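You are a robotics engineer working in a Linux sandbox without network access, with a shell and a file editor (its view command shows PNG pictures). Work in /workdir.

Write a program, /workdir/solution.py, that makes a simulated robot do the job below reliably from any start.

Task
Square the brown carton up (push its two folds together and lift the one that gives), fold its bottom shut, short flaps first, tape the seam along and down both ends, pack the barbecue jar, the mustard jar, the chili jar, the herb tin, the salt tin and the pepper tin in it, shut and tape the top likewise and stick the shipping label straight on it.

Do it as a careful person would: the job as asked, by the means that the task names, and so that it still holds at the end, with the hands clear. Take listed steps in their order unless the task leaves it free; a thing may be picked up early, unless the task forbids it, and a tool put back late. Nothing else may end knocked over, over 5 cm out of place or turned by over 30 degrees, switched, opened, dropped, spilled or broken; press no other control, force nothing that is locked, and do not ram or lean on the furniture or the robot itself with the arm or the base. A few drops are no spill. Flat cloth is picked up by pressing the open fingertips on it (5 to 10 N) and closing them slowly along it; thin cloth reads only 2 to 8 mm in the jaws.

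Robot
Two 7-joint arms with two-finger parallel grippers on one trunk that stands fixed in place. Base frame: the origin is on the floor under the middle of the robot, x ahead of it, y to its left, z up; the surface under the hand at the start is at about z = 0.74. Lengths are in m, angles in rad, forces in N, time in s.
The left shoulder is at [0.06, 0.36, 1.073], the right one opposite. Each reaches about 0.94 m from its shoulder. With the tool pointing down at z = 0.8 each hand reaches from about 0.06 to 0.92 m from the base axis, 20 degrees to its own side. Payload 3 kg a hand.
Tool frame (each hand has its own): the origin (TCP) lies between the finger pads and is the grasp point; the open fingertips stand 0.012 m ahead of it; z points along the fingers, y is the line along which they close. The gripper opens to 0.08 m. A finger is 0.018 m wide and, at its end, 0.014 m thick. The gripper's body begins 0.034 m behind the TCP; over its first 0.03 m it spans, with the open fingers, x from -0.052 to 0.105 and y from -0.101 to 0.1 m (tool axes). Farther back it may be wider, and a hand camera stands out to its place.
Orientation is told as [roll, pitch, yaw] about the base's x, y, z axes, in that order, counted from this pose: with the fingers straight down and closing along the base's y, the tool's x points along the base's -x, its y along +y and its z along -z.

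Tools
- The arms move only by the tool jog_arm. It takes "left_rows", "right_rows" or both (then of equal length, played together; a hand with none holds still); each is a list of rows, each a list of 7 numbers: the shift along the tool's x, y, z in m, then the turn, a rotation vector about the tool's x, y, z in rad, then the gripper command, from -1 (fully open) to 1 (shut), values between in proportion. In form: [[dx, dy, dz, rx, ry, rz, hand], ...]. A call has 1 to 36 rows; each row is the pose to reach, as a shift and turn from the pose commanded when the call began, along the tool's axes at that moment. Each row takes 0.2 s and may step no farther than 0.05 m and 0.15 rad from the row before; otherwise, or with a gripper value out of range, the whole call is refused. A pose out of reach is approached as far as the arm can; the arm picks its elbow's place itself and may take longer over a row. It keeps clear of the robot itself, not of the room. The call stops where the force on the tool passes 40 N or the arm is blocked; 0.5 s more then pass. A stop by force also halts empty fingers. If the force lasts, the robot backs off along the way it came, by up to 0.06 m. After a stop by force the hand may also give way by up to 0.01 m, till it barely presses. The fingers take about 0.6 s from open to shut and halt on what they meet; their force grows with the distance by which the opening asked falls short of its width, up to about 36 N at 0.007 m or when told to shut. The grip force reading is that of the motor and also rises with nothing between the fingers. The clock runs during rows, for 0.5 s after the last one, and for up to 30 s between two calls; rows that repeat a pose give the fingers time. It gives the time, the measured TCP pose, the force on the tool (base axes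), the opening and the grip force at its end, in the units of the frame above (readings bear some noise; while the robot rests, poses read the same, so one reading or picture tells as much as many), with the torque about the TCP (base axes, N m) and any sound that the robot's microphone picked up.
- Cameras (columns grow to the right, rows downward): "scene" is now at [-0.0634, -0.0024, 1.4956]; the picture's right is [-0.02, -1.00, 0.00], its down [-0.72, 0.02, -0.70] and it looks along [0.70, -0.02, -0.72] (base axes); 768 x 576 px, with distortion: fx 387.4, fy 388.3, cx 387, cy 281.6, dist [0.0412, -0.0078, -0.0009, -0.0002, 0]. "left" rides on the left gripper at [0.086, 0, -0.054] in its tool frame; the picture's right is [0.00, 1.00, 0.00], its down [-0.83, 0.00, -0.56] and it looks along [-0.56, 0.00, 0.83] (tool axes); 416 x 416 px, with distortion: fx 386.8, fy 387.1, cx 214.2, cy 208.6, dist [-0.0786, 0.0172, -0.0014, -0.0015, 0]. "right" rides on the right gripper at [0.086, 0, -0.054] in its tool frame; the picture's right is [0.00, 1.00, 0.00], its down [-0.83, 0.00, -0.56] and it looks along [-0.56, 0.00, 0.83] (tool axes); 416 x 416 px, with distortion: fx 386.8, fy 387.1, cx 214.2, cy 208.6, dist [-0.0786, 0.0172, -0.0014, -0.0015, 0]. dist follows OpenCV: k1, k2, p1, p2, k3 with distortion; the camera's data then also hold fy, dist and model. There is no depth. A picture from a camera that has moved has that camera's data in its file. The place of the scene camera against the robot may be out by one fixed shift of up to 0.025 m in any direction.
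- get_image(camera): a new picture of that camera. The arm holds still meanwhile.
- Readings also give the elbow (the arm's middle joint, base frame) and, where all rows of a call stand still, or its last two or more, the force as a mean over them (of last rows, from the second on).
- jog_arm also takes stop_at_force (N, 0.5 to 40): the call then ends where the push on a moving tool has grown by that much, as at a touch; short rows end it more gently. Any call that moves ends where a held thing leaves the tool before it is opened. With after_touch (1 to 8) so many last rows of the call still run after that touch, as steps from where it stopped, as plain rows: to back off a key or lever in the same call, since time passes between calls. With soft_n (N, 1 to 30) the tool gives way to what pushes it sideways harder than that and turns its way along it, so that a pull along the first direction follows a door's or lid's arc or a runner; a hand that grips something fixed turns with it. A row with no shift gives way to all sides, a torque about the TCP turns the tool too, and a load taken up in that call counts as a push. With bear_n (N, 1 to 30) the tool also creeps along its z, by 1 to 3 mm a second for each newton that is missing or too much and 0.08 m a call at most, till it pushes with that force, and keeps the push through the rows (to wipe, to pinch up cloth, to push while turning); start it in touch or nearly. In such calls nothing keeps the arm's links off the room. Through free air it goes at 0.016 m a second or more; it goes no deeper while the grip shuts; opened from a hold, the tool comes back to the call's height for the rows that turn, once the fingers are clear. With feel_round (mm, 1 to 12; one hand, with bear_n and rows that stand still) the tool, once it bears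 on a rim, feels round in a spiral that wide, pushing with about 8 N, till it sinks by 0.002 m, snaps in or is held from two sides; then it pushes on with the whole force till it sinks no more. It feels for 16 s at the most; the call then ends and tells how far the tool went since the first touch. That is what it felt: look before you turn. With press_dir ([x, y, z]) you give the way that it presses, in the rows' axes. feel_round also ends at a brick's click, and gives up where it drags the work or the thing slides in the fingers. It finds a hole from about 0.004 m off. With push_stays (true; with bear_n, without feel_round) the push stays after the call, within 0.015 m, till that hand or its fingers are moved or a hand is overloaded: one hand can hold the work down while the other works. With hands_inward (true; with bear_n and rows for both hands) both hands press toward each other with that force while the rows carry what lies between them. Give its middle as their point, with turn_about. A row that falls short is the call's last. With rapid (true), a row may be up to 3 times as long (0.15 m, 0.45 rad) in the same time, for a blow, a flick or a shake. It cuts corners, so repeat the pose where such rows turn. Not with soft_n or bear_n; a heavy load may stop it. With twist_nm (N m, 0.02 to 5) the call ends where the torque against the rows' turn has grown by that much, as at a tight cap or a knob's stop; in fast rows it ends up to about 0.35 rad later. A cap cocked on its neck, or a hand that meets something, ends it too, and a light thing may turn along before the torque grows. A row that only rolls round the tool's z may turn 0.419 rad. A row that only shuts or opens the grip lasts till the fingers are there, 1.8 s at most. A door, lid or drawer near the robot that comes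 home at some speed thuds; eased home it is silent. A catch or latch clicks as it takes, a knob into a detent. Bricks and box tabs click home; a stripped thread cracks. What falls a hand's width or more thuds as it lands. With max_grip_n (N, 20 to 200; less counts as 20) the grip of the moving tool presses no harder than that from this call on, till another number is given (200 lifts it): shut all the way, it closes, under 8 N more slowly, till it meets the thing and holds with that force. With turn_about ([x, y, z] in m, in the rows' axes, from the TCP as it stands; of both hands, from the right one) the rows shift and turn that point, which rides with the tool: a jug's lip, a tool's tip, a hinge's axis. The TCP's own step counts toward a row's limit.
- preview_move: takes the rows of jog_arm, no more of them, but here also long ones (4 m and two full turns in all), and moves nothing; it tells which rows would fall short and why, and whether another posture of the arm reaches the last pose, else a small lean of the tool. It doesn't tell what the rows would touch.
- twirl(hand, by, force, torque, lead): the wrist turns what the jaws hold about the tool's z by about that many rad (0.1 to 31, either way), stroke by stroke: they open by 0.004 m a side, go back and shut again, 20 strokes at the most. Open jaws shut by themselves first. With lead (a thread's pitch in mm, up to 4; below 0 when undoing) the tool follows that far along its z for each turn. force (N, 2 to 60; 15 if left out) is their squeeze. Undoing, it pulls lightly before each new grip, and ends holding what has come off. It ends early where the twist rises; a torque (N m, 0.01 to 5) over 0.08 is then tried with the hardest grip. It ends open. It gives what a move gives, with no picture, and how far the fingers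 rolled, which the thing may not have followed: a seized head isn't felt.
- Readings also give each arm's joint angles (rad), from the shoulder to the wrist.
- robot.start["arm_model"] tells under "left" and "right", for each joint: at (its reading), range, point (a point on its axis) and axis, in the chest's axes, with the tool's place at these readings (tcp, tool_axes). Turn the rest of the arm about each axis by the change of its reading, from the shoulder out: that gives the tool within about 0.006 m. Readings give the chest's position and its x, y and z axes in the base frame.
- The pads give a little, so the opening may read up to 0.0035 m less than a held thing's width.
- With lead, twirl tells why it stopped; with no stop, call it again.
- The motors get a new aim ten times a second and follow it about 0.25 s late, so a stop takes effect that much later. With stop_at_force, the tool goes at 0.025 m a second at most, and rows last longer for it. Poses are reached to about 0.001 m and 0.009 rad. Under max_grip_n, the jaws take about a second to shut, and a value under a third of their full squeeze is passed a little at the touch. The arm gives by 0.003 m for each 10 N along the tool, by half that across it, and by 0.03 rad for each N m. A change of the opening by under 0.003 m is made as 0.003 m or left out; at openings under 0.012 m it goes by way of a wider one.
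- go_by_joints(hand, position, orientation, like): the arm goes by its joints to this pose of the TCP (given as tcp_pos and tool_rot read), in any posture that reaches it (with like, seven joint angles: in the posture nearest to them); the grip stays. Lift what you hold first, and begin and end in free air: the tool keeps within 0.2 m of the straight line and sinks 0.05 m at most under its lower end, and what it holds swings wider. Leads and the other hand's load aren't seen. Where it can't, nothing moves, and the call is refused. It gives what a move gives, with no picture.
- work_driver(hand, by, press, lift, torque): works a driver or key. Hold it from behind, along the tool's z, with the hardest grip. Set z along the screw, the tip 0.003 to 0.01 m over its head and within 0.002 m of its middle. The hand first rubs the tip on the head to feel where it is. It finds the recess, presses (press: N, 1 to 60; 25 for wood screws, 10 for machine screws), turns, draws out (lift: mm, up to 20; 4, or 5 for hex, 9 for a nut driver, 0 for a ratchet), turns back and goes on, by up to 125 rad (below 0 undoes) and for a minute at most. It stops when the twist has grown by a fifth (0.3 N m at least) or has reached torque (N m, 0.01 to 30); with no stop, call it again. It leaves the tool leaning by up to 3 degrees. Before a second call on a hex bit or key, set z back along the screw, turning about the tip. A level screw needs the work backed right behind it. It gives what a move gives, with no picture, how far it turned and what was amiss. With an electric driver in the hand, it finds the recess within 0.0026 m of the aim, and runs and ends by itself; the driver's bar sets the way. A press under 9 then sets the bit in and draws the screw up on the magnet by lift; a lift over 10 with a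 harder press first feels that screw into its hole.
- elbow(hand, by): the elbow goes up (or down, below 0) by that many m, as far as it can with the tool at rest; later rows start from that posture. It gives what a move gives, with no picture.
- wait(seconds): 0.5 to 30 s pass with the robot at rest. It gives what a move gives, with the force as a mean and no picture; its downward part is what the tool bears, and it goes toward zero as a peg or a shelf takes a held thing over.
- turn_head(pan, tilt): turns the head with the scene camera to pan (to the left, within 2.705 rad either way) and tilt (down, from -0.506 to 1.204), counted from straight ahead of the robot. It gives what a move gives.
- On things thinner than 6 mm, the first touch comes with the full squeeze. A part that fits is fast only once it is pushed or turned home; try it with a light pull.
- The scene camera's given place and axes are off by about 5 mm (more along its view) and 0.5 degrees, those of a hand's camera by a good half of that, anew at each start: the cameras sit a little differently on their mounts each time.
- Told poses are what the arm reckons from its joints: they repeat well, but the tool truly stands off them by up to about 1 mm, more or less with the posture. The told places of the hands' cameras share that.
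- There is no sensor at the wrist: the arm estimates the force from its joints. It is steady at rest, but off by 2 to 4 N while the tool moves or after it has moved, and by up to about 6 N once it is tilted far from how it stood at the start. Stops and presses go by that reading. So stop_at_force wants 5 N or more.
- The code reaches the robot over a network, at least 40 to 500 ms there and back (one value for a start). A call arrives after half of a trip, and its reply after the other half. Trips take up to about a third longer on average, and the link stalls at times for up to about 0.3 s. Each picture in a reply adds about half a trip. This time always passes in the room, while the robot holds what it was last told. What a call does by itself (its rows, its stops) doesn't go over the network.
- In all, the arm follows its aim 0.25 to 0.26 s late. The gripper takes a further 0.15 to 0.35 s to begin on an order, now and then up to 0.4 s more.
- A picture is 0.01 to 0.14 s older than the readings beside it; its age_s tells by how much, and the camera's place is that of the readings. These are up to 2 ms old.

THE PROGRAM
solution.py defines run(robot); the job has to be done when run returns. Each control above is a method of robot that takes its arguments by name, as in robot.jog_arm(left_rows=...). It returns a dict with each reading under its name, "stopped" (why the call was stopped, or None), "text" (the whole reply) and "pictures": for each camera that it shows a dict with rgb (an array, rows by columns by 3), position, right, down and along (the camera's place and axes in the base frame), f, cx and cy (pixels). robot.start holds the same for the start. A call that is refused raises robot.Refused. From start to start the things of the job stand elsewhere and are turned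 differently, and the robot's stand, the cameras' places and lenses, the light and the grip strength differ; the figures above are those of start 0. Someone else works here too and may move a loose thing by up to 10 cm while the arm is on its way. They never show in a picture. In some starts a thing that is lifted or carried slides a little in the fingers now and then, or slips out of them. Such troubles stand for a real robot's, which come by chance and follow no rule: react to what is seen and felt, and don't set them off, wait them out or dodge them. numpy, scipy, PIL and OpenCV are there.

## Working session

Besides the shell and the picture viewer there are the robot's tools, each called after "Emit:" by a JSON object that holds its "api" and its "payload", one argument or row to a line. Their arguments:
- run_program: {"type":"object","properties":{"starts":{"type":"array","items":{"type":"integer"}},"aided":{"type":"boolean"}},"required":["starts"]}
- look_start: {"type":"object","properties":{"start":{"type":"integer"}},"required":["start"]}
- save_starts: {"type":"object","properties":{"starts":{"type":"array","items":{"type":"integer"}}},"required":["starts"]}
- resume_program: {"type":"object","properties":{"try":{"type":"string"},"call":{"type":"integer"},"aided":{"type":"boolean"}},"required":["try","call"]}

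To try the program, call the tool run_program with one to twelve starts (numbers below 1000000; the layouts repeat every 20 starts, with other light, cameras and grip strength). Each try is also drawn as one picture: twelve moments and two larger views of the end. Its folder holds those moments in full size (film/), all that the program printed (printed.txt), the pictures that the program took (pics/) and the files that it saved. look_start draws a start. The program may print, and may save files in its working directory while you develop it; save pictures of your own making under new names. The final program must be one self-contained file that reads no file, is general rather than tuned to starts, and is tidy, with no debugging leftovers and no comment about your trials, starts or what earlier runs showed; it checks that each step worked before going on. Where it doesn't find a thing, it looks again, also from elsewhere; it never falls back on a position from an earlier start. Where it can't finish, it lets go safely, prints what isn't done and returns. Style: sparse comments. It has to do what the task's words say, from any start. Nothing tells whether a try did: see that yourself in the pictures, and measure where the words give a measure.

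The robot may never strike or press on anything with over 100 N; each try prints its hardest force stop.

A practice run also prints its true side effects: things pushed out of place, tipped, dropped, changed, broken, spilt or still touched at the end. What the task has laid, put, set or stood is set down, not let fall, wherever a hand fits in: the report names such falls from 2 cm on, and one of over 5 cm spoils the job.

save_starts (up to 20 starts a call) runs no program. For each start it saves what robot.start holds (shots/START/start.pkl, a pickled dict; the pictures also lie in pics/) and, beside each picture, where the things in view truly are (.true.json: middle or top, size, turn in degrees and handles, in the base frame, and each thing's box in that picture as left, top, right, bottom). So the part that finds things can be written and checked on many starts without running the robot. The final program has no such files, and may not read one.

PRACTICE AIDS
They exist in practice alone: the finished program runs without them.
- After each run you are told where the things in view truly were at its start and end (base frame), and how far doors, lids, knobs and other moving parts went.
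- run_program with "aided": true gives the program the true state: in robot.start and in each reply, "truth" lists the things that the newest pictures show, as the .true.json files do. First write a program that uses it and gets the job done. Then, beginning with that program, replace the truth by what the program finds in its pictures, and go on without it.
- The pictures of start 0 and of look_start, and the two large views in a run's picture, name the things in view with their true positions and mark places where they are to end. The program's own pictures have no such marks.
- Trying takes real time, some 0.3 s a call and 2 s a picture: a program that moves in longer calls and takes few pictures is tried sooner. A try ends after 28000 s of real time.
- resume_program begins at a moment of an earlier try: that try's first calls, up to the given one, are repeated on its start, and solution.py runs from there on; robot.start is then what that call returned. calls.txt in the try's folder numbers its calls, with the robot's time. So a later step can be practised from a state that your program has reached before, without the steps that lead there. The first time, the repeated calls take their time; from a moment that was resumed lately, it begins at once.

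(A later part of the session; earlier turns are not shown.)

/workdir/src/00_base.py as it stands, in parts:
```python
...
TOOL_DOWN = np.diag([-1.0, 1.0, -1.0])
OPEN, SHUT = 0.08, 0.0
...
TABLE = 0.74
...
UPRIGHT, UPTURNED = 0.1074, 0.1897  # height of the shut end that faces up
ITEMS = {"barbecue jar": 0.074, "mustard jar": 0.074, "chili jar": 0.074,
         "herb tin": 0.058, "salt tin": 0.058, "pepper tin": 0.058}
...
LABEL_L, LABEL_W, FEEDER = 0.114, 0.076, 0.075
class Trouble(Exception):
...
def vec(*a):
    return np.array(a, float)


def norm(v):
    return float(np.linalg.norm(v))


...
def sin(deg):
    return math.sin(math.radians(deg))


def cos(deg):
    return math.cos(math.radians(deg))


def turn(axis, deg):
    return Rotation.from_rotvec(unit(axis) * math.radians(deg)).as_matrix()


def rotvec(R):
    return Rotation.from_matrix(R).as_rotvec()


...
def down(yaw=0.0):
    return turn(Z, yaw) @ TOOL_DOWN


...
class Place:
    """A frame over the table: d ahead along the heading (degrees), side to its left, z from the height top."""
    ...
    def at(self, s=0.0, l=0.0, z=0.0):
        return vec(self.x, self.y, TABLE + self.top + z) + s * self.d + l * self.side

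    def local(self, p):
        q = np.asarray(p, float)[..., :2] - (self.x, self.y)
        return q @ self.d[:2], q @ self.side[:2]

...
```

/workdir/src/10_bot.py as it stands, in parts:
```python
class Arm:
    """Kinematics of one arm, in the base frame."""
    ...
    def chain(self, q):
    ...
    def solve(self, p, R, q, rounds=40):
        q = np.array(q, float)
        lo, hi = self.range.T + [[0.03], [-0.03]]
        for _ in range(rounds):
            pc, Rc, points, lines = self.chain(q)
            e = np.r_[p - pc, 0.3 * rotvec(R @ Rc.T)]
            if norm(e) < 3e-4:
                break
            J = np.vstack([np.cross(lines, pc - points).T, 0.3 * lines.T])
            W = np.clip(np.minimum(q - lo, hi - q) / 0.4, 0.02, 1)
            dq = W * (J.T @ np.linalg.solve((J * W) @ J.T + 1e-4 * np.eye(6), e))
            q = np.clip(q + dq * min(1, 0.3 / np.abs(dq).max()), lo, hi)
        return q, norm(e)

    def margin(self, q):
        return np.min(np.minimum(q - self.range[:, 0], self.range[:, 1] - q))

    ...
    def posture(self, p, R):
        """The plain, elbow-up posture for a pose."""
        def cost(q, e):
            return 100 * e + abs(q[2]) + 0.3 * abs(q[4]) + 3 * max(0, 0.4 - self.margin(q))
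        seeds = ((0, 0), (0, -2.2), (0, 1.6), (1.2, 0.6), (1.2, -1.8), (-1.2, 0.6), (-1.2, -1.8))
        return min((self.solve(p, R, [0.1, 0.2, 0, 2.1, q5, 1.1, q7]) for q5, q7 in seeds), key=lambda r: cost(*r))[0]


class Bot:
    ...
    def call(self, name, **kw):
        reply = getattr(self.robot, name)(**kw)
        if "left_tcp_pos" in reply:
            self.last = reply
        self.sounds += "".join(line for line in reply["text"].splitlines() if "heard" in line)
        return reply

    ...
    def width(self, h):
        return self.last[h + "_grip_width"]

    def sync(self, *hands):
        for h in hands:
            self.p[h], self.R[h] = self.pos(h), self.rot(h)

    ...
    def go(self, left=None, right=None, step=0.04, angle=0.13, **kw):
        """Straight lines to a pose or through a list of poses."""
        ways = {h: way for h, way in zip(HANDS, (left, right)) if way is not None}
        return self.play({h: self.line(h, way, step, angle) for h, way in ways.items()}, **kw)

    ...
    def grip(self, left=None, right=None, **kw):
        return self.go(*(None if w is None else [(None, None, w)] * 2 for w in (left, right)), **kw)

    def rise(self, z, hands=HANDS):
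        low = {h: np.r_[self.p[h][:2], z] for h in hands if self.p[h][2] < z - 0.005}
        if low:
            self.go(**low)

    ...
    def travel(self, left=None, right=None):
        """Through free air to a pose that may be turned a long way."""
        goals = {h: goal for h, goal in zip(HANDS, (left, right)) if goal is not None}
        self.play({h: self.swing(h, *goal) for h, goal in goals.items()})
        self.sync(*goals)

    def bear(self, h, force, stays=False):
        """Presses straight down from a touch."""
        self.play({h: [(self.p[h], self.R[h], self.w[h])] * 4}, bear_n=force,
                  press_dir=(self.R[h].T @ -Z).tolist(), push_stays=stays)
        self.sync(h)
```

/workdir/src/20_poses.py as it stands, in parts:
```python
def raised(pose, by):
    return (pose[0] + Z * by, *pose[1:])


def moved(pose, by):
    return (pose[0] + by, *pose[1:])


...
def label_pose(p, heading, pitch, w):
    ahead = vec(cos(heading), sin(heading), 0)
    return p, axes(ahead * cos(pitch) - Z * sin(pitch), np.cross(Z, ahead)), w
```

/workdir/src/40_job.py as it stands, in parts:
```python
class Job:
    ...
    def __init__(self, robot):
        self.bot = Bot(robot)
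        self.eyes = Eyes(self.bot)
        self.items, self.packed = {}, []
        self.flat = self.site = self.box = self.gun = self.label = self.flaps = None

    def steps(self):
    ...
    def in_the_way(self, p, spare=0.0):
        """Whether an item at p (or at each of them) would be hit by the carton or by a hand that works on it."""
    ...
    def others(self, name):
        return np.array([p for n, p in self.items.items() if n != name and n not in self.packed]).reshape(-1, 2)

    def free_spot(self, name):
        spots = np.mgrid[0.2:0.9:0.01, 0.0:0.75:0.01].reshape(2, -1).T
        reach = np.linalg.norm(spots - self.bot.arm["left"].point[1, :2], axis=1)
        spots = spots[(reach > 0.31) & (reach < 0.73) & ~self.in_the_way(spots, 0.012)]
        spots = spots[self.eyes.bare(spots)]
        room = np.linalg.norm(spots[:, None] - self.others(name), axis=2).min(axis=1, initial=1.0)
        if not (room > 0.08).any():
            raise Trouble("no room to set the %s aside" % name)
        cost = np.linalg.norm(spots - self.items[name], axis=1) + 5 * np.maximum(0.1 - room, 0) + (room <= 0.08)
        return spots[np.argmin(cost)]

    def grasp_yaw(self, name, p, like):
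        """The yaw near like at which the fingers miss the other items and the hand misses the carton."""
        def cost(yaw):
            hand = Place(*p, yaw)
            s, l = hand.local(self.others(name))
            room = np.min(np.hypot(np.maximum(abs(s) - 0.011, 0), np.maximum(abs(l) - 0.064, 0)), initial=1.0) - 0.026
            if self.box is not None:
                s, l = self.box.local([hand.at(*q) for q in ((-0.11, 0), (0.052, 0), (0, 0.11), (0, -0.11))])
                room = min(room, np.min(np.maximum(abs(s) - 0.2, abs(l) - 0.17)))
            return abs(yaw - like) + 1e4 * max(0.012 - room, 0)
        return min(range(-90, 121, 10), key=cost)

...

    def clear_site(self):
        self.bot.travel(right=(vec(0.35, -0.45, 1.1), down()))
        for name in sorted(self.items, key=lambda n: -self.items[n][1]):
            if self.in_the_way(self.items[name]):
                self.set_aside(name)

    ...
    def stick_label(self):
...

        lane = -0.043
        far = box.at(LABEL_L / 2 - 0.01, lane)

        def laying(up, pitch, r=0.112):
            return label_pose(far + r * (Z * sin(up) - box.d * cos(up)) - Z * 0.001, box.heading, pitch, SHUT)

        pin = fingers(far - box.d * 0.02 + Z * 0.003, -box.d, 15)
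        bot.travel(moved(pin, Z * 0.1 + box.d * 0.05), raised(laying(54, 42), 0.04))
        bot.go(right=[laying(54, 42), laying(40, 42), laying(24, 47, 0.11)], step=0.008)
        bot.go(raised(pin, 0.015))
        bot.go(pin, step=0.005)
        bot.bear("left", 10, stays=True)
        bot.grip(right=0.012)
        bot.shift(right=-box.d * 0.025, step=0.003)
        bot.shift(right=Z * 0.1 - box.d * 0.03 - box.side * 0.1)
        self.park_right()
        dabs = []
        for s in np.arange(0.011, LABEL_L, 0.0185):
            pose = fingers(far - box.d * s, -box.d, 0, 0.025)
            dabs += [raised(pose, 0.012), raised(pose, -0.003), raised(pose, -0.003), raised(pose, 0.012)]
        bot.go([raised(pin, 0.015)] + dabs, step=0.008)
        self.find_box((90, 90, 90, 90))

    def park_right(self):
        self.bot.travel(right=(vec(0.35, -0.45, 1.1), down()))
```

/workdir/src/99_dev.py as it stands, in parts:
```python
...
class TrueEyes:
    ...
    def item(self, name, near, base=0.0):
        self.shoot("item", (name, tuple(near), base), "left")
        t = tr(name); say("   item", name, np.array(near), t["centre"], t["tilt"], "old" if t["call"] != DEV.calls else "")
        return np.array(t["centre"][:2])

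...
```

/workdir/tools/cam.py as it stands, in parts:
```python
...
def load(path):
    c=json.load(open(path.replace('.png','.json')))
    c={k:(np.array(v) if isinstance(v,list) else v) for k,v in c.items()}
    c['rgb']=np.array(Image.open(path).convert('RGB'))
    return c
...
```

```bash
cd /workdir && cat src/90_run.py src/99_dev.py build.py
```

```text
def run(robot):
    job = Job(robot)
    for name, step in job.steps():
        step()


# ---- practice overlay ----
import pickle, traceback, types, copy
DEV = types.SimpleNamespace(calls=0, truth={}, log=[], shots=[], step="", f=None)
np.set_printoptions(precision=3, suppress=True, linewidth=220)


def say(*a):
    print(*a, file=DEV.f); DEV.f.flush()


_call = Bot.call
def call(self, name, **kw):
    DEV.calls += 1
    rep = _call(self, name, **kw)
    if name == "get_image":
        for t in rep.get("truth") or []:
            DEV.truth[t["name"]] = dict(t, call=DEV.calls)
        pic = {k: v for k, v in rep["pictures"][kw["camera"]].items()}
        DEV.shots.append(dict(step=DEV.step, call=DEV.calls, cam=kw["camera"], pic=pic, truth=rep.get("truth"),
                              read={k: v for k, v in self.last.items() if k.startswith(("left_", "right_"))}))
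        return rep
    fr = [f for f in traceback.extract_stack() if f.filename == __file__ or "solution" in f.filename]
    where = ">".join("%s:%d" % (f.name, f.lineno) for f in fr if f.name in Job.__dict__)[-40:]
    line = "%4d %6.1f %-40s" % (DEV.calls, self.last["clock"], where)
    for h in HANDS:
        if h + "_rows" in kw or kw.get("hand") == h or name == "wait":
            line += " | %s %s F%s w%.4f q%s" % (h[0], self.pos(h), np.round(self.force(h)).astype(int), self.width(h), np.round(self.joints(h), 1))
    extra = [l for l in rep["text"].splitlines() if not l.startswith(("left_", "right_", "clock", "chest", "head", "stops so far")) and "joints allow" not in l]
    say(line.replace("  ", " "), *(" >> " + e[:170] for e in extra))
    return rep
Bot.call = call


def tr(name):
    return DEV.truth.get(name)


def true_flaps():
    return " ".join("%s=%g" % ("".join(w[0] for w in n.split()[2:]), t["now"]) for n, t in sorted(DEV.truth.items()) if "now" in t and DEV.calls - t["call"] < 2)


class TrueEyes:
    def __init__(self, bot):
        self.bot = bot

    def shoot(self, what, guess, *cams):
        for c in cams:
            self.bot.call("get_image", camera=c)
            DEV.shots[-1].update(what=what, guess=guess)

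    def true_flat(self):
        t = tr("brown carton"); h = t["yaw"] + 90
        front = Place(*t["centre"][:2], h)
        return Place(*front.at(0, -0.085)[:2], h)

    def true_gun(self):
        t = tr("red tape gun")
        return Place(*Place(*t["handles"][0][:2], t["yaw"]).at(0.04)[:2], t["yaw"])

    def true_label(self):
        t = tr("shipping label")
        return Place(*t["centre"][:2], t["yaw"] + 90)

    def survey(self):
        self.shoot("survey", None, "scene")
        flat = self.true_flat()
        self.edge = getattr(self, "edge", flat.x - 0.21); self.left = getattr(self, "left", flat.y + 0.62)
        return types.SimpleNamespace(items={n: np.array(tr(n)["centre"][:2]) for n in ITEMS}, flat=flat, gun=self.true_gun(), label=self.true_label(), near_edge=self.edge)

    def bare(self, p):
        return (p[:, 0] > self.edge + 0.07) & (p[:, 1] < self.left - 0.04) & (p[:, 0] < self.edge + 0.6)

    def flat(self, guess):
        self.shoot("flat", guess.key(), *HANDS)
        f = self.true_flat(); say("   flat", np.array(guess.key()), np.array(f.key()), true_flaps())
        return f

    def tube(self, guess):
        self.shoot("tube", guess.key(), *HANDS)
        t = tr("brown carton"); f = Place(*t["centre"][:2], t["yaw"] + 90)
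        say("   tube", np.array(guess.key()), np.array(f.key()), true_flaps())
        return f

    def box(self, guess, flaps, cams=HANDS):
        self.shoot("box", (guess.key(), guess.top, flaps), *cams)
        t = tr("brown carton inside"); h = (t["yaw"] - guess.heading + 90) % 180 - 90 + guess.heading
        f = Place(*t["top"][:2], h, guess.top)
        say("   box", np.array(guess.key()), np.array(f.key()), "z", t["top"][2], "tilt", (tr("brown carton") or {}).get("tilt"), true_flaps())
        return f, flaps

    def item(self, name, near, base=0.0):
        self.shoot("item", (name, tuple(near), base), "left")
        t = tr(name); say("   item", name, np.array(near), t["centre"], t["tilt"], "old" if t["call"] != DEV.calls else "")
        return np.array(t["centre"][:2])

    def gun(self, guess):
        self.shoot("gun", guess.key(), "right")
        g = self.true_gun(); say("   gun", np.array(guess.key()), np.array(g.key()))
        return g

    def roller(self):
        self.shoot("roller", None, "right")
        t = tr("red tape gun")
        say("   held gun", self.bot.rot("right").T @ (np.array(t["centre"]) - self.bot.pos("right")))
        return ROLLER

    def label(self, guess, z):
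        self.shoot("label", (guess.key(), z), "right")
        return self.true_label()


if TRUE_EYES:
    Eyes = TrueEyes


def freeze(job):
    def plain(o):
        return {k: (("Place", v.x, v.y, v.heading, v.top) if isinstance(v, Place) else v) for k, v in vars(o).items() if k not in ("bot", "eyes", "robot", "arm", "last")}
    return pickle.dumps(dict(job=plain(job), eyes=plain(job.eyes), bot=plain(job.bot), arm={h: vars(a) for h, a in job.bot.arm.items()}, truth=DEV.truth, calls=DEV.calls))


def thaw(job, blob):
    d = pickle.loads(blob)
    for o, n in ((job, "job"), (job.eyes, "eyes"), (job.bot, "bot")):
        for k, v in d[n].items():
            setattr(o, k, Place(*v[1:]) if isinstance(v, tuple) and len(v) == 5 and v[0] == "Place" else v)
    for h in HANDS:
        vars(job.bot.arm[h]).update(d["arm"][h])
    DEV.truth, DEV.calls = d["truth"], d["calls"]


def run(robot):
    DEV.f = open("log.txt", "w")
    if RESUME:
        robot.start.setdefault("arm_model", pickle.loads(RESUME)["model"])
        for k in ("chest position", "chest axes"):
            robot.start.setdefault(k, pickle.loads(RESUME)[k])
    job = Job(robot)
    states, first = {}, 0
    keep = {"model": robot.start["arm_model"], **{k: robot.start[k] for k in ("chest position", "chest axes")}}
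    if RESUME:
        d = pickle.loads(RESUME); first = d["index"]; thaw(job, d["state"])
    try:
        for i, (name, step) in enumerate(job.steps()):
            if i < first:
                continue
            states[i] = dict(index=i, state=freeze(job), calls=DEV.calls, **keep)
            if i > LAST:
                break
            DEV.step = name; say("=== %d %s (after call %d)" % (i, name, DEV.calls))
            step()
        print("END", DEV.step)
    except Exception as e:
        say(traceback.format_exc()); print("FAILED in", DEV.step, repr(e)[:200])
        try:
            for c in ("scene", "left", "right"):
                job.bot.call("get_image", camera=c)
            say("   ", true_flaps())
        except Exception:
            pass
    pickle.dump(states, open("states.pkl", "wb"))
    for s in DEV.shots:
        s["pic"]["rgb"] = cv2.imencode(".png", np.asarray(s["pic"]["rgb"], np.uint8))[1].tobytes()
    pickle.dump(DEV.shots, open("shots.pkl", "wb"))
#!/usr/bin/env python3
"""build.py [final] [-t] [-r RUN:STEP] [-l LAST] [-x extra.py]"""
import argparse,glob,pickle,py_compile
ap=argparse.ArgumentParser(); ap.add_argument('final',nargs='?'); ap.add_argument('-t',action='store_true'); ap.add_argument('-r'); ap.add_argument('-l',type=int,default=99); ap.add_argument('-x')
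a=ap.parse_args()
src=''.join(open(f).read() for f in sorted(glob.glob('/workdir/src/[0-9]*.py')) if 'dev' not in f)
if not a.final:
    blob=None
    if a.r:
        r,i=a.r.split(':'); d=glob.glob('/workdir/runs/%s_*'%r)[0]
        st=pickle.load(open(d+'/states.pkl','rb'))[int(i)]; blob=pickle.dumps(st); print('resume',d.split('/')[-1],'call',st['calls'])
    src+='\n\nTRUE_EYES=%r\nLAST=%d\nRESUME=%r\n'%(a.t,a.l,blob)+open('/workdir/src/99_dev.py').read()
    if a.x: src+=open(a.x).read()
open('/workdir/solution.py','w').write(src); py_compile.compile('/workdir/solution.py',doraise=True)
```

```bash
cd /workdir && cat tools/fake.py | head -80; python3 - <<'E'
import json,glob,numpy as np
for s in range(20):
    T={}
    for f in glob.glob(f'shots/{s}/pics/*.true.json'):
        d=json.load(open(f)); d=d if isinstance(d,list) else d.get('things',d)
        for t in d: T[t['name']]=t
    o=[]
    for n,t in T.items():
        if n.endswith(('jar','tin')):
            c=t['centre']; o.append('%s(%.2f,%.2f)%.2f'%(n[0],c[0],c[1],np.hypot(c[0]-.06,c[1]-.36)))
    print(s,' '.join(o))
E
```

```text
"""kinematic dry run of solution.py (true eyes)"""
import sys,pickle,json,glob,os,numpy as np
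s=int(sys.argv[1]); g={'__file__':'solution.py'}; exec(compile(open('/workdir/solution.py').read(),'solution.py','exec'),g)
S=pickle.load(open('/workdir/shots/%d/start.pkl'%s,'rb')); T={}
for k in (s,4):
    for f in glob.glob('/workdir/shots/%d/pics/*.true.json'%k):
        d=json.load(open(f))
        for t in (d if isinstance(d,list) else d.get('things',d)): T.setdefault(t['name'],t)
Rot=g['Rotation']; D=g['TOOL_DOWN']
class R:
    Refused=ValueError
    def __init__(s):
        s.start=S; s.st=dict(S); s.arm={h:g['Arm'](S,h) for h in g['HANDS']}; s.st['stopped']=None
    def jog_arm(s,**kw):
        txt=[]
        for h in g['HANDS']:
            rows=kw.get(h+'_rows')
            if not rows: continue
            p0=np.array(s.st[h+'_tcp_pos']); R0=Rot.from_euler('xyz',s.st[h+'_tool_rot']).as_matrix()@D; q=np.array(s.st[h+'_joint angles']); pp,Rp=p0,R0; worst=0
            for r in rows:
                p=p0+R0@r[:3]; R=R0@Rot.from_rotvec(r[3:6]).as_matrix()
                assert np.linalg.norm(p-pp)<=0.05 and np.linalg.norm(g['rotvec'](Rp.T@R))<=0.15,(h,np.linalg.norm(p-pp),np.linalg.norm(g['rotvec'](Rp.T@R)))
                q,e=s.arm[h].solve(p,R,q,15); worst=max(worst,e); pp,Rp=p,R
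            if worst>2e-3: txt.append('IK %s %.3f'%(h,worst))
            w=(1-r[6])*0.04
            s.st.update({h+'_tcp_pos':p,h+'_tool_rot':Rot.from_matrix(R@D).as_euler('xyz'),h+'_joint angles':q,h+'_grip_width':w if w>0 else 0.05 if h=='left' else 0.022}); n=len(rows)
        s.st['clock']+=0.2*n+0.7; s.st['text']='\n'.join(txt+['heard: rip, snap'][:0]); return dict(s.st)
    def wait(s,seconds): s.st['clock']+=seconds; s.st['text']=''; return dict(s.st)
    def get_image(s,camera): return dict(s.st,truth=list(T.values()),pictures={camera:{'rgb':np.zeros((2,2,3))}})
E_=g['TrueEyes']
E_.flat=lambda s,x:x; E_.tube=lambda s,x:x; E_.box=lambda s,x,f,c=None:(x,f); E_.item=lambda s,n,p,b=0:p
os.makedirs('/tmp/fake',exist_ok=True); os.chdir('/tmp/fake'); g['run'](R())
0 b(0.47,0.26)0.42 m(0.43,0.36)0.38 c(0.55,0.35)0.49 h(0.72,0.38)0.66 s(0.56,0.46)0.51 p(0.73,0.11)0.72
1 b(0.44,0.18)0.41 m(0.77,0.13)0.75 c(0.61,0.21)0.57 h(0.47,0.41)0.42 s(0.52,0.24)0.47 p(0.65,0.36)0.59
2 b(0.67,0.32)0.61 m(0.72,0.41)0.67 c(0.52,0.34)0.46 h(0.46,0.45)0.41 s(0.59,0.51)0.55 p(0.72,0.12)0.70
3 b(0.42,0.31)0.36 m(0.59,0.35)0.53 c(0.68,0.36)0.62 h(0.50,0.48)0.46 s(0.58,0.49)0.54 p(0.66,0.48)0.62
4 b(0.67,0.41)0.61 m(0.77,0.14)0.74 c(0.77,-0.04)0.81 h(0.58,0.28)0.53 s(0.48,0.39)0.42 p(0.72,0.30)0.66
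5 b(0.56,0.36)0.50 m(0.57,0.27)0.51 c(0.67,0.06)0.68 h(0.64,0.19)0.60 s(0.49,0.22)0.45 p(0.64,0.31)0.58
6 b(0.65,0.30)0.59 m(0.60,0.21)0.56 c(0.82,0.22)0.78 h(0.64,0.39)0.58 s(0.50,0.24)0.45 p(0.73,0.37)0.67
7 b(0.47,0.21)0.44 m(0.53,0.41)0.47 c(0.79,0.21)0.74 h(0.49,0.33)0.43 s(0.62,0.34)0.56 p(0.82,0.04)0.83
8 b(0.37,0.25)0.32 m(0.42,0.34)0.36 c(0.67,-0.01)0.71 h(0.56,0.23)0.52 s(0.48,0.20)0.45 p(0.64,0.27)0.58
9 b(0.35,0.12)0.38 m(0.54,0.10)0.55 c(0.43,0.27)0.38 h(0.45,0.14)0.45 s(0.54,0.27)0.48 p(0.61,0.30)0.56
10 b(0.59,0.45)0.54 m(0.58,0.28)0.53 c(0.70,0.26)0.64 h(0.43,0.27)0.38 s(0.52,0.35)0.46 p(0.75,0.40)0.69
11 b(0.35,0.26)0.30 m(0.43,0.17)0.41 c(0.57,0.25)0.52 h(0.30,0.14)0.32 s(0.55,0.14)0.54 p(0.48,0.31)0.42
12 b(0.40,0.17)0.39 m(0.57,0.18)0.54 c(0.70,0.16)0.67 h(0.48,0.25)0.43 s(0.40,0.33)0.34 p(0.69,0.29)0.63
13 b(0.43,0.28)0.38 m(0.53,0.23)0.49 c(0.55,0.37)0.49 h(0.65,0.41)0.59 s(0.71,0.19)0.67 p(0.70,0.04)0.72
14 b(0.47,0.22)0.43 m(0.63,0.27)0.57 c(0.68,0.17)0.64 h(0.42,0.31)0.37 s(0.52,0.30)0.47 p(0.72,0.27)0.67
15 b(0.39,0.31)0.33 m(0.49,0.38)0.43 c(0.57,0.32)0.51 h(0.53,0.47)0.48 s(0.38,0.49)0.35 p(0.66,0.20)0.62
16 b(0.68,0.26)0.63 m(0.78,0.15)0.74 c(0.59,0.27)0.54 h(0.50,0.21)0.46 s(0.51,0.30)0.46 p(0.59,0.18)0.56
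17 b(0.32,0.35)0.26 m(0.71,0.28)0.66 c(0.40,0.28)0.35 h(0.48,0.37)0.42 s(0.59,0.38)0.53 p(0.52,0.26)0.47
18 b(0.47,0.29)0.42 m(0.66,0.33)0.60 c(0.38,0.29)0.32 h(0.32,0.42)0.26 s(0.46,0.51)0.42 p(0.62,0.47)0.57
19 b(0.66,0.30)0.60 m(0.50,0.25)0.45 c(0.58,0.50)0.54 h(0.42,0.29)0.36 s(0.70,0.19)0.66 p(0.74,0.28)0.68
```

```bash
cd /workdir && cat > /tmp/reach.py <<'E'
import pickle,numpy as np
g={}; exec(''.join(open(f'/workdir/src/{n}').read() for n in('00_base.py','10_bot.py','20_poses.py')),g); globals().update(g)
np.set_printoptions(precision=2,suppress=True,linewidth=200)
S=pickle.load(open('/workdir/shots/4/start.pkl','rb')); A=Arm(S,'left'); print(A.range.T); print(A.point, A.tcp)
for z in (0.80,0.90,0.96):
  for r in (0.24,0.28,0.32,0.76,0.78,0.80,0.83):
    o=[]
    for lean in (-15,0,15,25):
        p=vec(0.06+r,0.36,z); R=turn(Y,-lean)@down(0)
        q,e=A.solve(p,R,[0.1,0.2,0,2.1,0,1.1,0],80); o.append('%3d: e%.3f q4 %.2f q6 %.2f m%.2f'%(lean,e,q[3],q[5],A.margin(q)))
    print(z,r,' | '.join(o))
E
python3 /tmp/reach.py
```

```text
[[-2.86 -1.73 -2.86  0.1  -2.86 -0.58 -3.65]
 [ 2.86  1.73  2.86  3.04  2.86  3.12  2.08]]
[[ 0.06  0.36  1.07]
 [ 0.06  0.36  1.07]
 [-0.03  0.37  1.38]
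 [ 0.05  0.35  1.4 ]
 [ 0.42  0.27  1.29]
 [ 0.42  0.27  1.29]
 [ 0.5   0.25  1.18]] [0.5  0.25 1.08]
0.8 0.24 -15: e0.016 q4 3.01 q6 0.40 m0.03 |   0: e0.014 q4 3.01 q6 0.59 m0.03 |  15: e0.104 q4 3.01 q6 -0.55 m0.03 |  25: e0.130 q4 3.01 q6 -0.55 m0.03
0.8 0.28 -15: e0.000 q4 2.91 q6 0.45 m0.13 |   0: e0.028 q4 3.01 q6 0.06 m0.03 |  15: e0.042 q4 3.01 q6 -0.55 m0.03 |  25: e0.075 q4 3.01 q6 -0.55 m0.03
0.8 0.32 -15: e0.000 q4 2.79 q6 0.50 m0.25 |   0: e0.000 q4 2.95 q6 0.10 m0.09 |  15: e0.000 q4 3.01 q6 -0.43 m0.03 |  25: e0.033 q4 3.01 q6 -0.55 m0.03
0.8 0.76 -15: e0.012 q4 0.33 q6 1.61 m0.22 |   0: e0.000 q4 1.17 q6 0.94 m0.70 |  15: e0.000 q4 1.49 q6 0.49 m0.82 |  25: e0.000 q4 1.61 q6 0.20 m0.78
0.8 0.78 -15: e0.029 q4 0.32 q6 1.60 m0.21 |   0: e0.000 q4 0.99 q6 1.03 m0.60 |  15: e0.000 q4 1.37 q6 0.54 m0.76 |  25: e0.000 q4 1.51 q6 0.26 m0.79
0.8 0.8 -15: e0.047 q4 0.31 q6 1.60 m0.20 |   0: e0.000 q4 0.69 q6 1.17 m0.44 |  15: e0.000 q4 1.23 q6 0.61 m0.69 |  25: e0.000 q4 1.39 q6 0.31 m0.73
0.8 0.83 -15: e0.074 q4 0.30 q6 1.59 m0.20 |   0: e0.025 q4 0.33 q6 1.32 m0.22 |  15: e0.000 q4 0.96 q6 0.74 m0.54 |  25: e0.000 q4 1.19 q6 0.42 m0.62
0.9 0.24 -15: e0.009 q4 3.01 q6 0.92 m0.03 |   0: e0.041 q4 3.01 q6 1.71 m0.03 |  15: e0.384 q4 3.01 q6 3.05 m0.03 |  25: e0.191 q4 3.01 q6 -0.20 m0.03
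0.9 0.28 -15: e0.000 q4 2.91 q6 0.84 m0.13 |   0: e0.000 q4 3.01 q6 0.93 m0.03 |  15: e0.081 q4 3.01 q6 1.11 m0.03 |  25: e0.155 q4 3.01 q6 0.40 m0.03
0.9 0.32 -15: e0.000 q4 2.79 q6 0.84 m0.25 |   0: e0.000 q4 2.97 q6 0.52 m0.07 |  15: e0.000 q4 3.01 q6 0.60 m0.03 |  25: e0.000 q4 2.95 q6 -0.08 m0.09
0.9 0.76 -15: e0.013 q4 0.37 q6 1.73 m0.27 |   0: e0.000 q4 1.20 q6 1.08 m0.86 |  15: e0.000 q4 1.53 q6 0.63 m1.00 |  25: e0.000 q4 1.68 q6 0.34 m0.92
0.9 0.78 -15: e0.029 q4 0.30 q6 1.75 m0.20 |   0: e0.000 q4 1.02 q6 1.16 m0.76 |  15: e0.000 q4 1.41 q6 0.68 m0.94 |  25: e0.000 q4 1.57 q6 0.39 m0.97
0.9 0.8 -15: e0.047 q4 0.30 q6 1.73 m0.20 |   0: e0.000 q4 0.74 q6 1.28 m0.61 |  15: e0.000 q4 1.28 q6 0.74 m0.86 |  25: e0.000 q4 1.46 q6 0.44 m0.92
0.9 0.83 -15: e0.074 q4 0.30 q6 1.72 m0.20 |   0: e0.023 q4 0.30 q6 1.47 m0.20 |  15: e0.000 q4 1.03 q6 0.85 m0.73 |  25: e0.000 q4 1.27 q6 0.53 m0.82
0.96 0.24 -15: e0.000 q4 2.97 q6 1.13 m0.07 |   0: e0.007 q4 3.01 q6 1.75 m0.03 |  15: e0.143 q4 3.01 q6 1.46 m0.03 |  25: e0.263 q4 3.01 q6 1.14 m0.03
0.96 0.28 -15: e0.000 q4 2.86 q6 1.07 m0.18 |   0: e0.001 q4 3.01 q6 0.94 m0.03 |  15: e0.046 q4 3.01 q6 1.55 m0.03 |  25: e0.150 q4 3.01 q6 1.33 m0.03
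0.96 0.32 -15: e0.000 q4 2.74 q6 1.04 m0.30 |   0: e0.000 q4 2.92 q6 0.77 m0.11 |  15: e0.000 q4 3.01 q6 0.86 m0.03 |  25: e0.043 q4 3.01 q6 1.16 m0.03
0.96 0.76 -15: e0.017 q4 0.30 q6 1.84 m0.20 |   0: e0.000 q4 1.15 q6 1.19 m0.92 |  15: e0.000 q4 1.51 q6 0.73 m1.09 |  25: e0.000 q4 1.67 q6 0.45 m1.02
0.96 0.78 -15: e0.035 q4 0.30 q6 1.82 m0.20 |   0: e0.000 q4 0.96 q6 1.27 m0.82 |  15: e0.000 q4 1.39 q6 0.78 m1.02 |  25: e0.000 q4 1.57 q6 0.49 m1.07
0.96 0.8 -15: e0.053 q4 0.30 q6 1.81 m0.20 |   0: e0.000 q4 0.60 q6 1.43 m0.49 |  15: e0.000 q4 1.26 q6 0.84 m0.94 |  25: e0.000 q4 1.46 q6 0.54 m1.02
0.96 0.83 -15: e0.079 q4 0.30 q6 1.79 m0.20 |   0: e0.027 q4 0.30 q6 1.54 m0.20 |  15: e0.000 q4 1.00 q6 0.95 m0.80 |  25: e0.000 q4 1.26 q6 0.62 m0.91
```

```bash
cd /workdir && cat > /tmp/reach2.py <<'E'
import pickle,numpy as np
g={}; exec(''.join(open(f'/workdir/src/{n}').read() for n in('00_base.py','10_bot.py','20_poses.py')),g); globals().update(g)
np.set_printoptions(precision=2,suppress=True,linewidth=200)
S=pickle.load(open('/workdir/shots/4/start.pkl','rb')); A=Arm(S,'right')
for (x,y,h) in ((0.46,-0.02,36),(0.52,-0.03,28),(0.57,-0.03,21)):
  box=Place(x,y,h,UPRIGHT); far=box.at(LABEL_L/2-0.01,-0.043)
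  for up,pitch in ((54,42),(24,47),(24,60)):
    p,R,_=label_pose(far+0.112*(Z*sin(up)-box.d*cos(up)),h,pitch,0)
    for flip in (0,180):
      RR=R@turn(Z,flip); q=A.posture(p,RR); pc,Rc=A.chain(q)[:2]
      print(x,h,up,pitch,flip,p,q,'e%.3f m%.2f'%(norm(pc-p)+norm(rotvec(Rc.T@RR)),A.margin(q)))
E
python3 /tmp/reach2.py; grep -n "stick_label" /tmp/fake/log.txt | cut -c1-230 | tail -22
```

```text
0.46 36 54 42 0 [ 0.47 -0.07  0.94] [ 1.89  0.16 -1.2   2.41  2.83  0.17 -1.11] e0.000 m0.03
0.46 36 54 42 180 [ 0.47 -0.07  0.94] [ 1.89  0.16 -1.2   2.41  2.83  0.17  2.03] e0.001 m0.03
0.46 36 24 47 0 [ 0.44 -0.09  0.89] [ 1.75  0.19 -1.04  2.49  2.83  0.2  -1.09] e0.000 m0.03
0.46 36 24 47 180 [ 0.44 -0.09  0.89] [ 1.75  0.19 -1.04  2.49  2.83  0.2   2.05] e0.001 m0.03
0.46 36 24 60 0 [ 0.44 -0.09  0.89] [ 0.37  0.1   0.28  2.79  0.13 -0.27  1.45] e0.000 m0.25
0.46 36 24 60 180 [ 0.44 -0.09  0.89] [ 0.5   0.1   0.13  2.79  0.04 -0.27 -1.62] e0.000 m0.25
0.52 28 54 42 0 [ 0.52 -0.08  0.94] [ 0.18  0.16  0.32  2.27 -2.81  0.13 -1.93] e0.000 m0.05
0.52 28 54 42 180 [ 0.52 -0.08  0.94] [-0.17  0.19  0.66  2.29 -2.69  0.15  1.03] e0.000 m0.17
0.52 28 24 47 0 [ 0.49 -0.09  0.89] [ 0.16  0.19  0.34  2.35 -2.81  0.15 -1.94] e0.000 m0.06
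0.52 28 24 47 180 [ 0.49 -0.09  0.89] [-0.15  0.22  0.63  2.37 -2.69  0.18  1.02] e0.000 m0.17
0.52 28 24 60 0 [ 0.49 -0.09  0.89] [ 0.8   0.17 -0.22  2.67  0.07 -0.22  1.61] e0.000 m0.36
0.52 28 24 60 180 [ 0.49 -0.09  0.89] [ 0.65  0.17 -0.01  2.66  0.34 -0.22 -1.77] e0.001 m0.35
0.57 21 54 42 0 [ 0.57 -0.08  0.94] [ 0.26  0.24  0.18  2.18 -2.5   0.14 -2.19] e0.000 m0.36
0.57 21 54 42 180 [ 0.57 -0.08  0.94] [ 0.21  0.24  0.23  2.18 -2.48  0.14  0.92] e0.000 m0.38
0.57 21 24 47 0 [ 0.53 -0.09  0.89] [ 0.26  0.26  0.19  2.26 -2.52  0.15 -2.16] e0.000 m0.34
0.57 21 24 47 180 [ 0.53 -0.09  0.89] [ 0.13  0.27  0.31  2.27 -2.48  0.17  0.91] e0.000 m0.38
0.57 21 24 60 0 [ 0.53 -0.09  0.89] [ 0.93  0.27 -0.29  2.52  0.51 -0.15  1.35] e0.000 m0.42
0.57 21 24 60 180 [ 0.53 -0.09  0.89] [ 0.96  0.26 -0.39  2.54  0.11 -0.16 -1.45] e0.000 m0.42
278: 262 688.8 stick_label:760>find_box:417       | l [ 0.617 -0.012 0.965] F[0 0 0] w0.0750 q[ 0.6 0.5 0.  1.7 -0.  1.  1. ]
279: 263 692.1 stick_label:760>find_box:418       | l [0.511 0.124 1.063] F[0 0 0] w0.0800 q[ 0.4 -0.1 0.1 2.2 0.  1. -0.7] | r [ 0.629 -0.184 1.063] F[0 0 0] w0.0800 q[ 0.6 0.2 -0.3 1.9 0.1 1.1 -1.7]
280: 264 695.6 stick_label:762             | r [ 0.6  -0.51  0.985] F[0 0 0] w0.0600 q[ 0.4 0.2 -0.6 2.1 0.1 0.9 -0.4]
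281: 266 699.1 stick_label:765             | r [ 0.57 -0.51  0.906] F[0 0 0] w0.0400 q[ 0.2 0.2 -0.5 2.4 2.4 0.3 -0.9]
282: 267 701.8 stick_label:766             | r [ 0.61 -0.51  0.826] F[0 0 0] w0.0400 q[ 0.2 0.5 -0.5 2.2 2.5 0.5 -1. ]
283: 268 703.5 stick_label:767             | r [ 0.61 -0.51  0.826] F[0 0 0] w0.0220 q[ 0.2 0.5 -0.5 2.2 2.5 0.5 -1. ]
284: 269 708.8 stick_label:768             | r [ 0.59 -0.51  1.026] F[0 0 0] w0.0220 q[ 0.2 -0.1 -0.4 2.4 1.8 0.1 -0.3]
285: 270 716.7 stick_label:777             | l [ 0.66 -0.042 0.961] F[0 0 0] w0.0500 q[ 0.3 0.8 0.3 1.2 0.  1.3 -2.2] | r [ 0.573 -0.179 0.989] F[0 0 0] w0.0220 q[ 1.2 0.1 -0.7 2.6 0.6 -0.3 -3.6]
286: 271 719.6 stick_label:777             | l [ 0.66 -0.042 0.961] F[0 0 0] w0.0500 q[ 0.3 0.8 0.3 1.2 0.  1.3 -2.2] | r [ 0.568 -0.077 0.977] F[0 0 0] w0.0220 q[ 1.6 0.5 -1.3 2.5 -0.8 -0.5 -3.6]
287: 272 723.1 stick_label:778             | r [ 0.535 -0.089 0.891] F[0 0 0] w0.0220 q[ 1.5 0.7 -1.1 2.5 -0.7 -0.5 -3.6]  >> IK right 0.040
288: 273 724.4 stick_label:779             | l [ 0.613 -0.059 0.876] F[0 0 0] w0.0500 q[ 0.4 0.8 0.3 1.4 0.  1.1 -2.2]
289: 274 725.9 stick_label:780             | l [ 0.613 -0.059 0.861] F[0 0 0] w0.0500 q[ 0.4 0.8 0.3 1.4 0.  1.1 -2.2]
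290: 275 727.4 stick_label:781             | l [ 0.613 -0.059 0.861] F[0 0 0] w0.0500 q[ 0.4 0.8 0.3 1.4 0.  1.1 -2.2]
291: 276 728.5 stick_label:782             | r [ 0.535 -0.089 0.891] F[0 0 0] w0.0120 q[ 1.5 0.7 -1.1 2.5 -0.7 -0.5 -3.6]  >> IK right 0.025
292: 277 731.0 stick_label:783             | r [ 0.512 -0.098 0.891] F[0 0 0] w0.0120 q[ 1.6 0.7 -1.2 2.6 -0.6 -0.5 -3.6]  >> IK right 0.037
293: 278 732.5 stick_label:784             | r [ 0.52 -0.202 0.991] F[0 0 0] w0.0120 q[ 1.9 0.4 -1.8 2.7 -1.1 -0.5 -3.6]  >> IK right 0.034
294: 279 740.4 stick_label:785>park_right:794      | r [ 0.355 -0.443 1.097] F[0 0 0] w0.0120 q[ 1.6 0.6 -2.3 2.2 -2.7 -0.5 2. ]  >> IK right 0.299
295: 280 741.3 stick_label:785>park_right:794      | r [ 0.35 -0.45 1.1 ] F[0 0 0] w0.0120 q[ 1.5 0.7 -2.3 2.2 -2.7 -0.5 2. ]  >> IK right 0.338
296: 281 749.2 stick_label:790             | l [ 0.556 -0.082 0.87 ] F[0 0 0] w0.0250 q[ 0.5 0.6 0.2 1.8 -0.2 0.8 -1.9]
297: 282 752.7 stick_label:790             | l [ 0.533 -0.09  0.87 ] F[0 0 0] w0.0250 q[ 0.6 0.6 0.2 1.8 -0.2 0.8 -1.9]
298: 283 754.0 stick_label:791>find_box:417       | l [ 0.533 -0.09  0.965] F[0 0 0] w0.0250 q[ 0.5 0.4 0.3 1.8 -0.1 1. -1.9]
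299: 284 759.3 stick_label:791>find_box:418       | l [0.511 0.124 1.063] F[0 0 0] w0.0800 q[ 0.4 -0.1 0.1 2.2 0.  1. -0.7] | r [ 0.629 -0.184 1.063] F[0 0 0] w0.0800 q[ 0.6 0.6 -0.5 1.1 -2.8 -0.5 1.4]  >> IK right 0.334
```

```bash
cd /workdir && python3 - <<'E'
import re
def sub(f,a,b):
    s=open(f).read(); assert s.count(a)==1,(f,a,s.count(a)); open(f,'w').write(s.replace(a,b))
sub('src/10_bot.py','''        lo, hi = self.range.T + [[0.03], [-0.03]]
''','''        lo, hi = self.range.T + [[0.03], [-0.03]]
        lo[3] = 0.5  # a stretched elbow is singular
''')
sub('src/10_bot.py','''    def bear(self''','''    def repose(self, h, p, R):
        """By the joints into the plain posture for a pose."""
        self.call("go_by_joints", hand=h, position=p.tolist(), like=self.arm[h].posture(p, R).tolist(),
                  orientation=Rotation.from_matrix(R @ TOOL_DOWN).as_euler("xyz").tolist())
        self.sync(h)

    def bear(self''')
J='src/40_job.py'
sub(J,'''        reach = np.linalg.norm(spots - self.bot.arm["left"].point[1, :2], axis=1)
        spots = spots[(reach > 0.31) & (reach < 0.73) & ~self.in_the_way(spots, 0.012)]
''','''        reach, lean = np.linalg.norm(spots - self.shoulder, axis=1), self.lean(self.items[name])
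        spots = spots[(reach > 0.34 + 0.003 * max(lean, 0)) & (reach < 0.74 + 0.003 * min(lean, 0))]
        spots = spots[~self.in_the_way(spots, 0.012)]
''')
sub(J,'''        self.items, self.packed = {}, []
''','''        self.items, self.packed = {}, []
        self.shoulder = self.bot.arm["left"].point[1, :2]
''')
s=open(J).read()
a=s.index('    def grasp_yaw'); b=s.index('    def clear_site')
s=s[:a]+'''    def lean(self, p):
        """How far the fingers have to point away from the shoulder to reach p."""
        return float(np.interp(norm(p - self.shoulder), [0.22, 0.32, 0.325, 0.775, 0.78, 0.88], [-25, -8, 0, 0, 10, 30]))

    def grasp_axes(self, name, p, like, lean):
        """Axes with a yaw near like at which the fingers miss the other items and the hand misses the carton."""
        def cost(yaw):
            hand = Place(*p, yaw)
            s, l = hand.local(self.others(name))
            room = np.min(np.hypot(np.maximum(abs(s) - 0.011, 0), np.maximum(abs(l) - 0.064, 0)), initial=1.0) - 0.026
            if self.box is not None:
                s, l = self.box.local([hand.at(*q) for q in ((-0.11, 0), (0.052, 0), (0, 0.11), (0, -0.11))])
                room = min(room, np.min(np.maximum(abs(s) - 0.2, abs(l) - 0.17)))
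            return abs(yaw - like) + 1e4 * max(0.012 - room, 0)

        yaws = np.arange(-90, 121, 10)
        if lean:
            like = math.degrees(math.atan2(*(p - self.shoulder)[::-1]))
            yaws = like + np.arange(-40, 41, 10)
        return down(min(yaws, key=cost)) @ turn(Y, -lean)

    def pick(self, name, like=0):
        bot = self.bot
        lean = self.lean(self.items[name])
        R = self.grasp_axes(name, self.items[name], like, lean)
        height = TABLE + ITEMS[name] - self.GRASP_DEPTH - 0.0001 * abs(lean)
        bot.rise(self.HOVER, ["left"])
        bot.travel((np.r_[self.items[name], height] - R[:, 2] * (self.HOVER - height), R, 0.076))
        self.items[name] = self.eyes.item(name, self.items[name])
        grasp = np.r_[self.items[name], height]
        bot.go((grasp - R[:, 2] * 0.03, R))
        bot.go(grasp, stop_at_force=10)
        bot.grip(SHUT)
        if not 0.04 < bot.width("left") < 0.06:
            raise Trouble("missed the " + name)
        return lean

    def set_down(self, p, R):
        """Lowers what the left hand holds till it stands, and lets go."""
        bot = self.bot
        bot.go((p + Z * 0.018, R), step=0.03)
        bot.go(p - Z * 0.003, stop_at_force=6, may_stop=True)
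        bot.grip(bot.width("left") + 0.009)
        bot.go([bot.p["left"] - R[:, 2] * 0.03, np.r_[(p - R[:, 2] * 0.03)[:2], self.HOVER]])

    def set_aside(self, name):
        spot = self.free_spot(name)
        lean = self.pick(name)
        start, R = self.bot.p["left"], self.bot.R["left"]
        R = self.grasp_axes(name, spot, math.degrees(math.atan2(-R[0, 1], R[1, 1])), lean)
        way = start[:2] + np.linspace(0, 1, 30)[:, None] * (spot - start[:2])
        crowded = np.linalg.norm(way[:, None] - self.others(name), axis=2).min(initial=1.0) < 0.1
        lift = Z * (0.09 if crowded else 0.025)
        end = np.r_[spot, start[2]]
        self.bot.go([start + lift] * 2 + [(end + lift, R)] * 2, step=0.03)
        self.set_down(end, R)
        self.items[name] = spot

'''+s[b:]
open(J,'w').write(s)
sub(J,'''            if self.in_the_way(self.items[name]):''','''            if self.in_the_way(self.items[name]) or self.lean(self.items[name]):''')
sub(J,'''        bot.travel(moved(pin, Z * 0.1 + box.d * 0.05), raised(laying(54, 42), 0.04))
        bot.go(right=[laying(54, 42), laying(40, 42), laying(24, 47, 0.11)], step=0.008)
''','''        bot.travel(moved(pin, Z * 0.1 + box.d * 0.08 + box.side * 0.05))
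        bot.repose("right", *raised(laying(66, 56), 0.08)[:2])
        bot.go(right=raised(laying(66, 56), 0.02))
        bot.go(right=[laying(66, 56), laying(45, 56), laying(25, 56, 0.109)], step=0.008)
''')
sub(J,'''        self.bot.travel(right=(vec(0.35, -0.45, 1.1), down()))
        for name''','''        self.park_right()
        for name''')
E
python3 - <<'E'
import pickle,numpy as np
g={}; exec(''.join(open(f'/workdir/src/{n}').read() for n in('00_base.py','10_bot.py','20_poses.py')),g); globals().update(g)
print((down(0)@turn(Y,-20))[:,2], (down(30)@turn(Y,-20))[:,1])
E
./build.py -t && python3 tools/fake.py 4 2>&1 | tail -3; grep -c IK /tmp/fake/log.txt; grep IK /tmp/fake/log.txt | cut -c1-200 | head
```

```text
[ 0.34202014  0.         -0.93969262] [-0.5        0.8660254  0.       ]
tape [False, False, False] False 62
tape [False, False, False] False 62
FAILED in stick the label on AttributeError("'R' object has no attribute 'go_by_joints'")
22
 127 329.7 flip:634>turn_over:602>carry:588     | l [0.536 0.058 0.942] F[0 0 0] w0.0700 q[-1.  1.5 1.4 2.1 2.8 0. -1.6] | r [ 0.603 -0.118 0.942] F[0 0 0] w0.0700 q[ 0.4 0.6 -0.3 1.9 1.4 1.7 0.3]  >>
 128 332.8 flip:634>turn_over:602>carry:588     | l [0.536 0.058 0.84 ] F[0 0 0] w0.0700 q[-1.  1.7 1.3 2.1 2.3 -0.1 -1. ] | r [ 0.604 -0.118 0.84 ] F[0 0 0] w0.0700 q[ 0.3 0.8 -0.3 1.7 1.4 1.7 0.5]  
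 132 344.4 open_top:692>find_box:426        | l [0.511 0.124 1.063] F[0 0 0] w0.0800 q[-0.1 0.4 0.8 1.5 2.8 -0.5 -3.6] | r [ 0.629 -0.184 1.063] F[0 0 0] w0.0800 q[ 0.6 0.2 -0.3 1.9 0.1 1.1 -1.7]  >> 
 133 348.9 open_top:693>flare:645          | l [0.547 0.03 0.97 ] F[0 0 0] w0.0500 q[-2.2 -0.2 2.8 2.  0.1 0.9 -0.7] | r [ 0.593 -0.09  0.97 ] F[0 0 0] w0.0220 q[ 0.7 0.3 -0.2 2.  0.1 0.9 -1.5]  >> IK
 179 450.1 pack:536                 | l [ 0.501 -0.024 0.968] F[0 0 0] w0.0500 q[-2.2 -0.3 2.8 2.  0.3 1. -3.6]  >> IK left 0.086
 180 451.8 pack:537>set_down:505          | l [ 0.501 -0.024 0.822] F[0 0 0] w0.0500 q[-2.3 -0.5 2.8 2.  0.4 0.8 -3.6]  >> IK left 0.161
 181 452.7 pack:537>set_down:506          | l [ 0.501 -0.024 0.801] F[0 0 0] w0.0500 q[-2.3 -0.6 2.8 2.  0.4 0.7 -3.6]  >> IK left 0.175
 182 453.8 pack:537>set_down:507          | l [ 0.501 -0.024 0.801] F[0 0 0] w0.0590 q[-2.3 -0.6 2.8 2.  0.4 0.7 -3.6]  >> IK left 0.175
 183 455.5 pack:537>set_down:508          | l [ 0.507 -0.022 0.96 ] F[0 0 0] w0.0590 q[-2.2 -0.3 2.8 1.9 0.3 1. -3.6]  >> IK left 0.158
 184 463.4 pack:531>pick:492            | l [0.487 0.32 0.96 ] F[0 0 0] w0.0760 q[-2.7 0.2 2.8 2.6 -0.2 0.7 0.9]  >> IK left 0.041
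```

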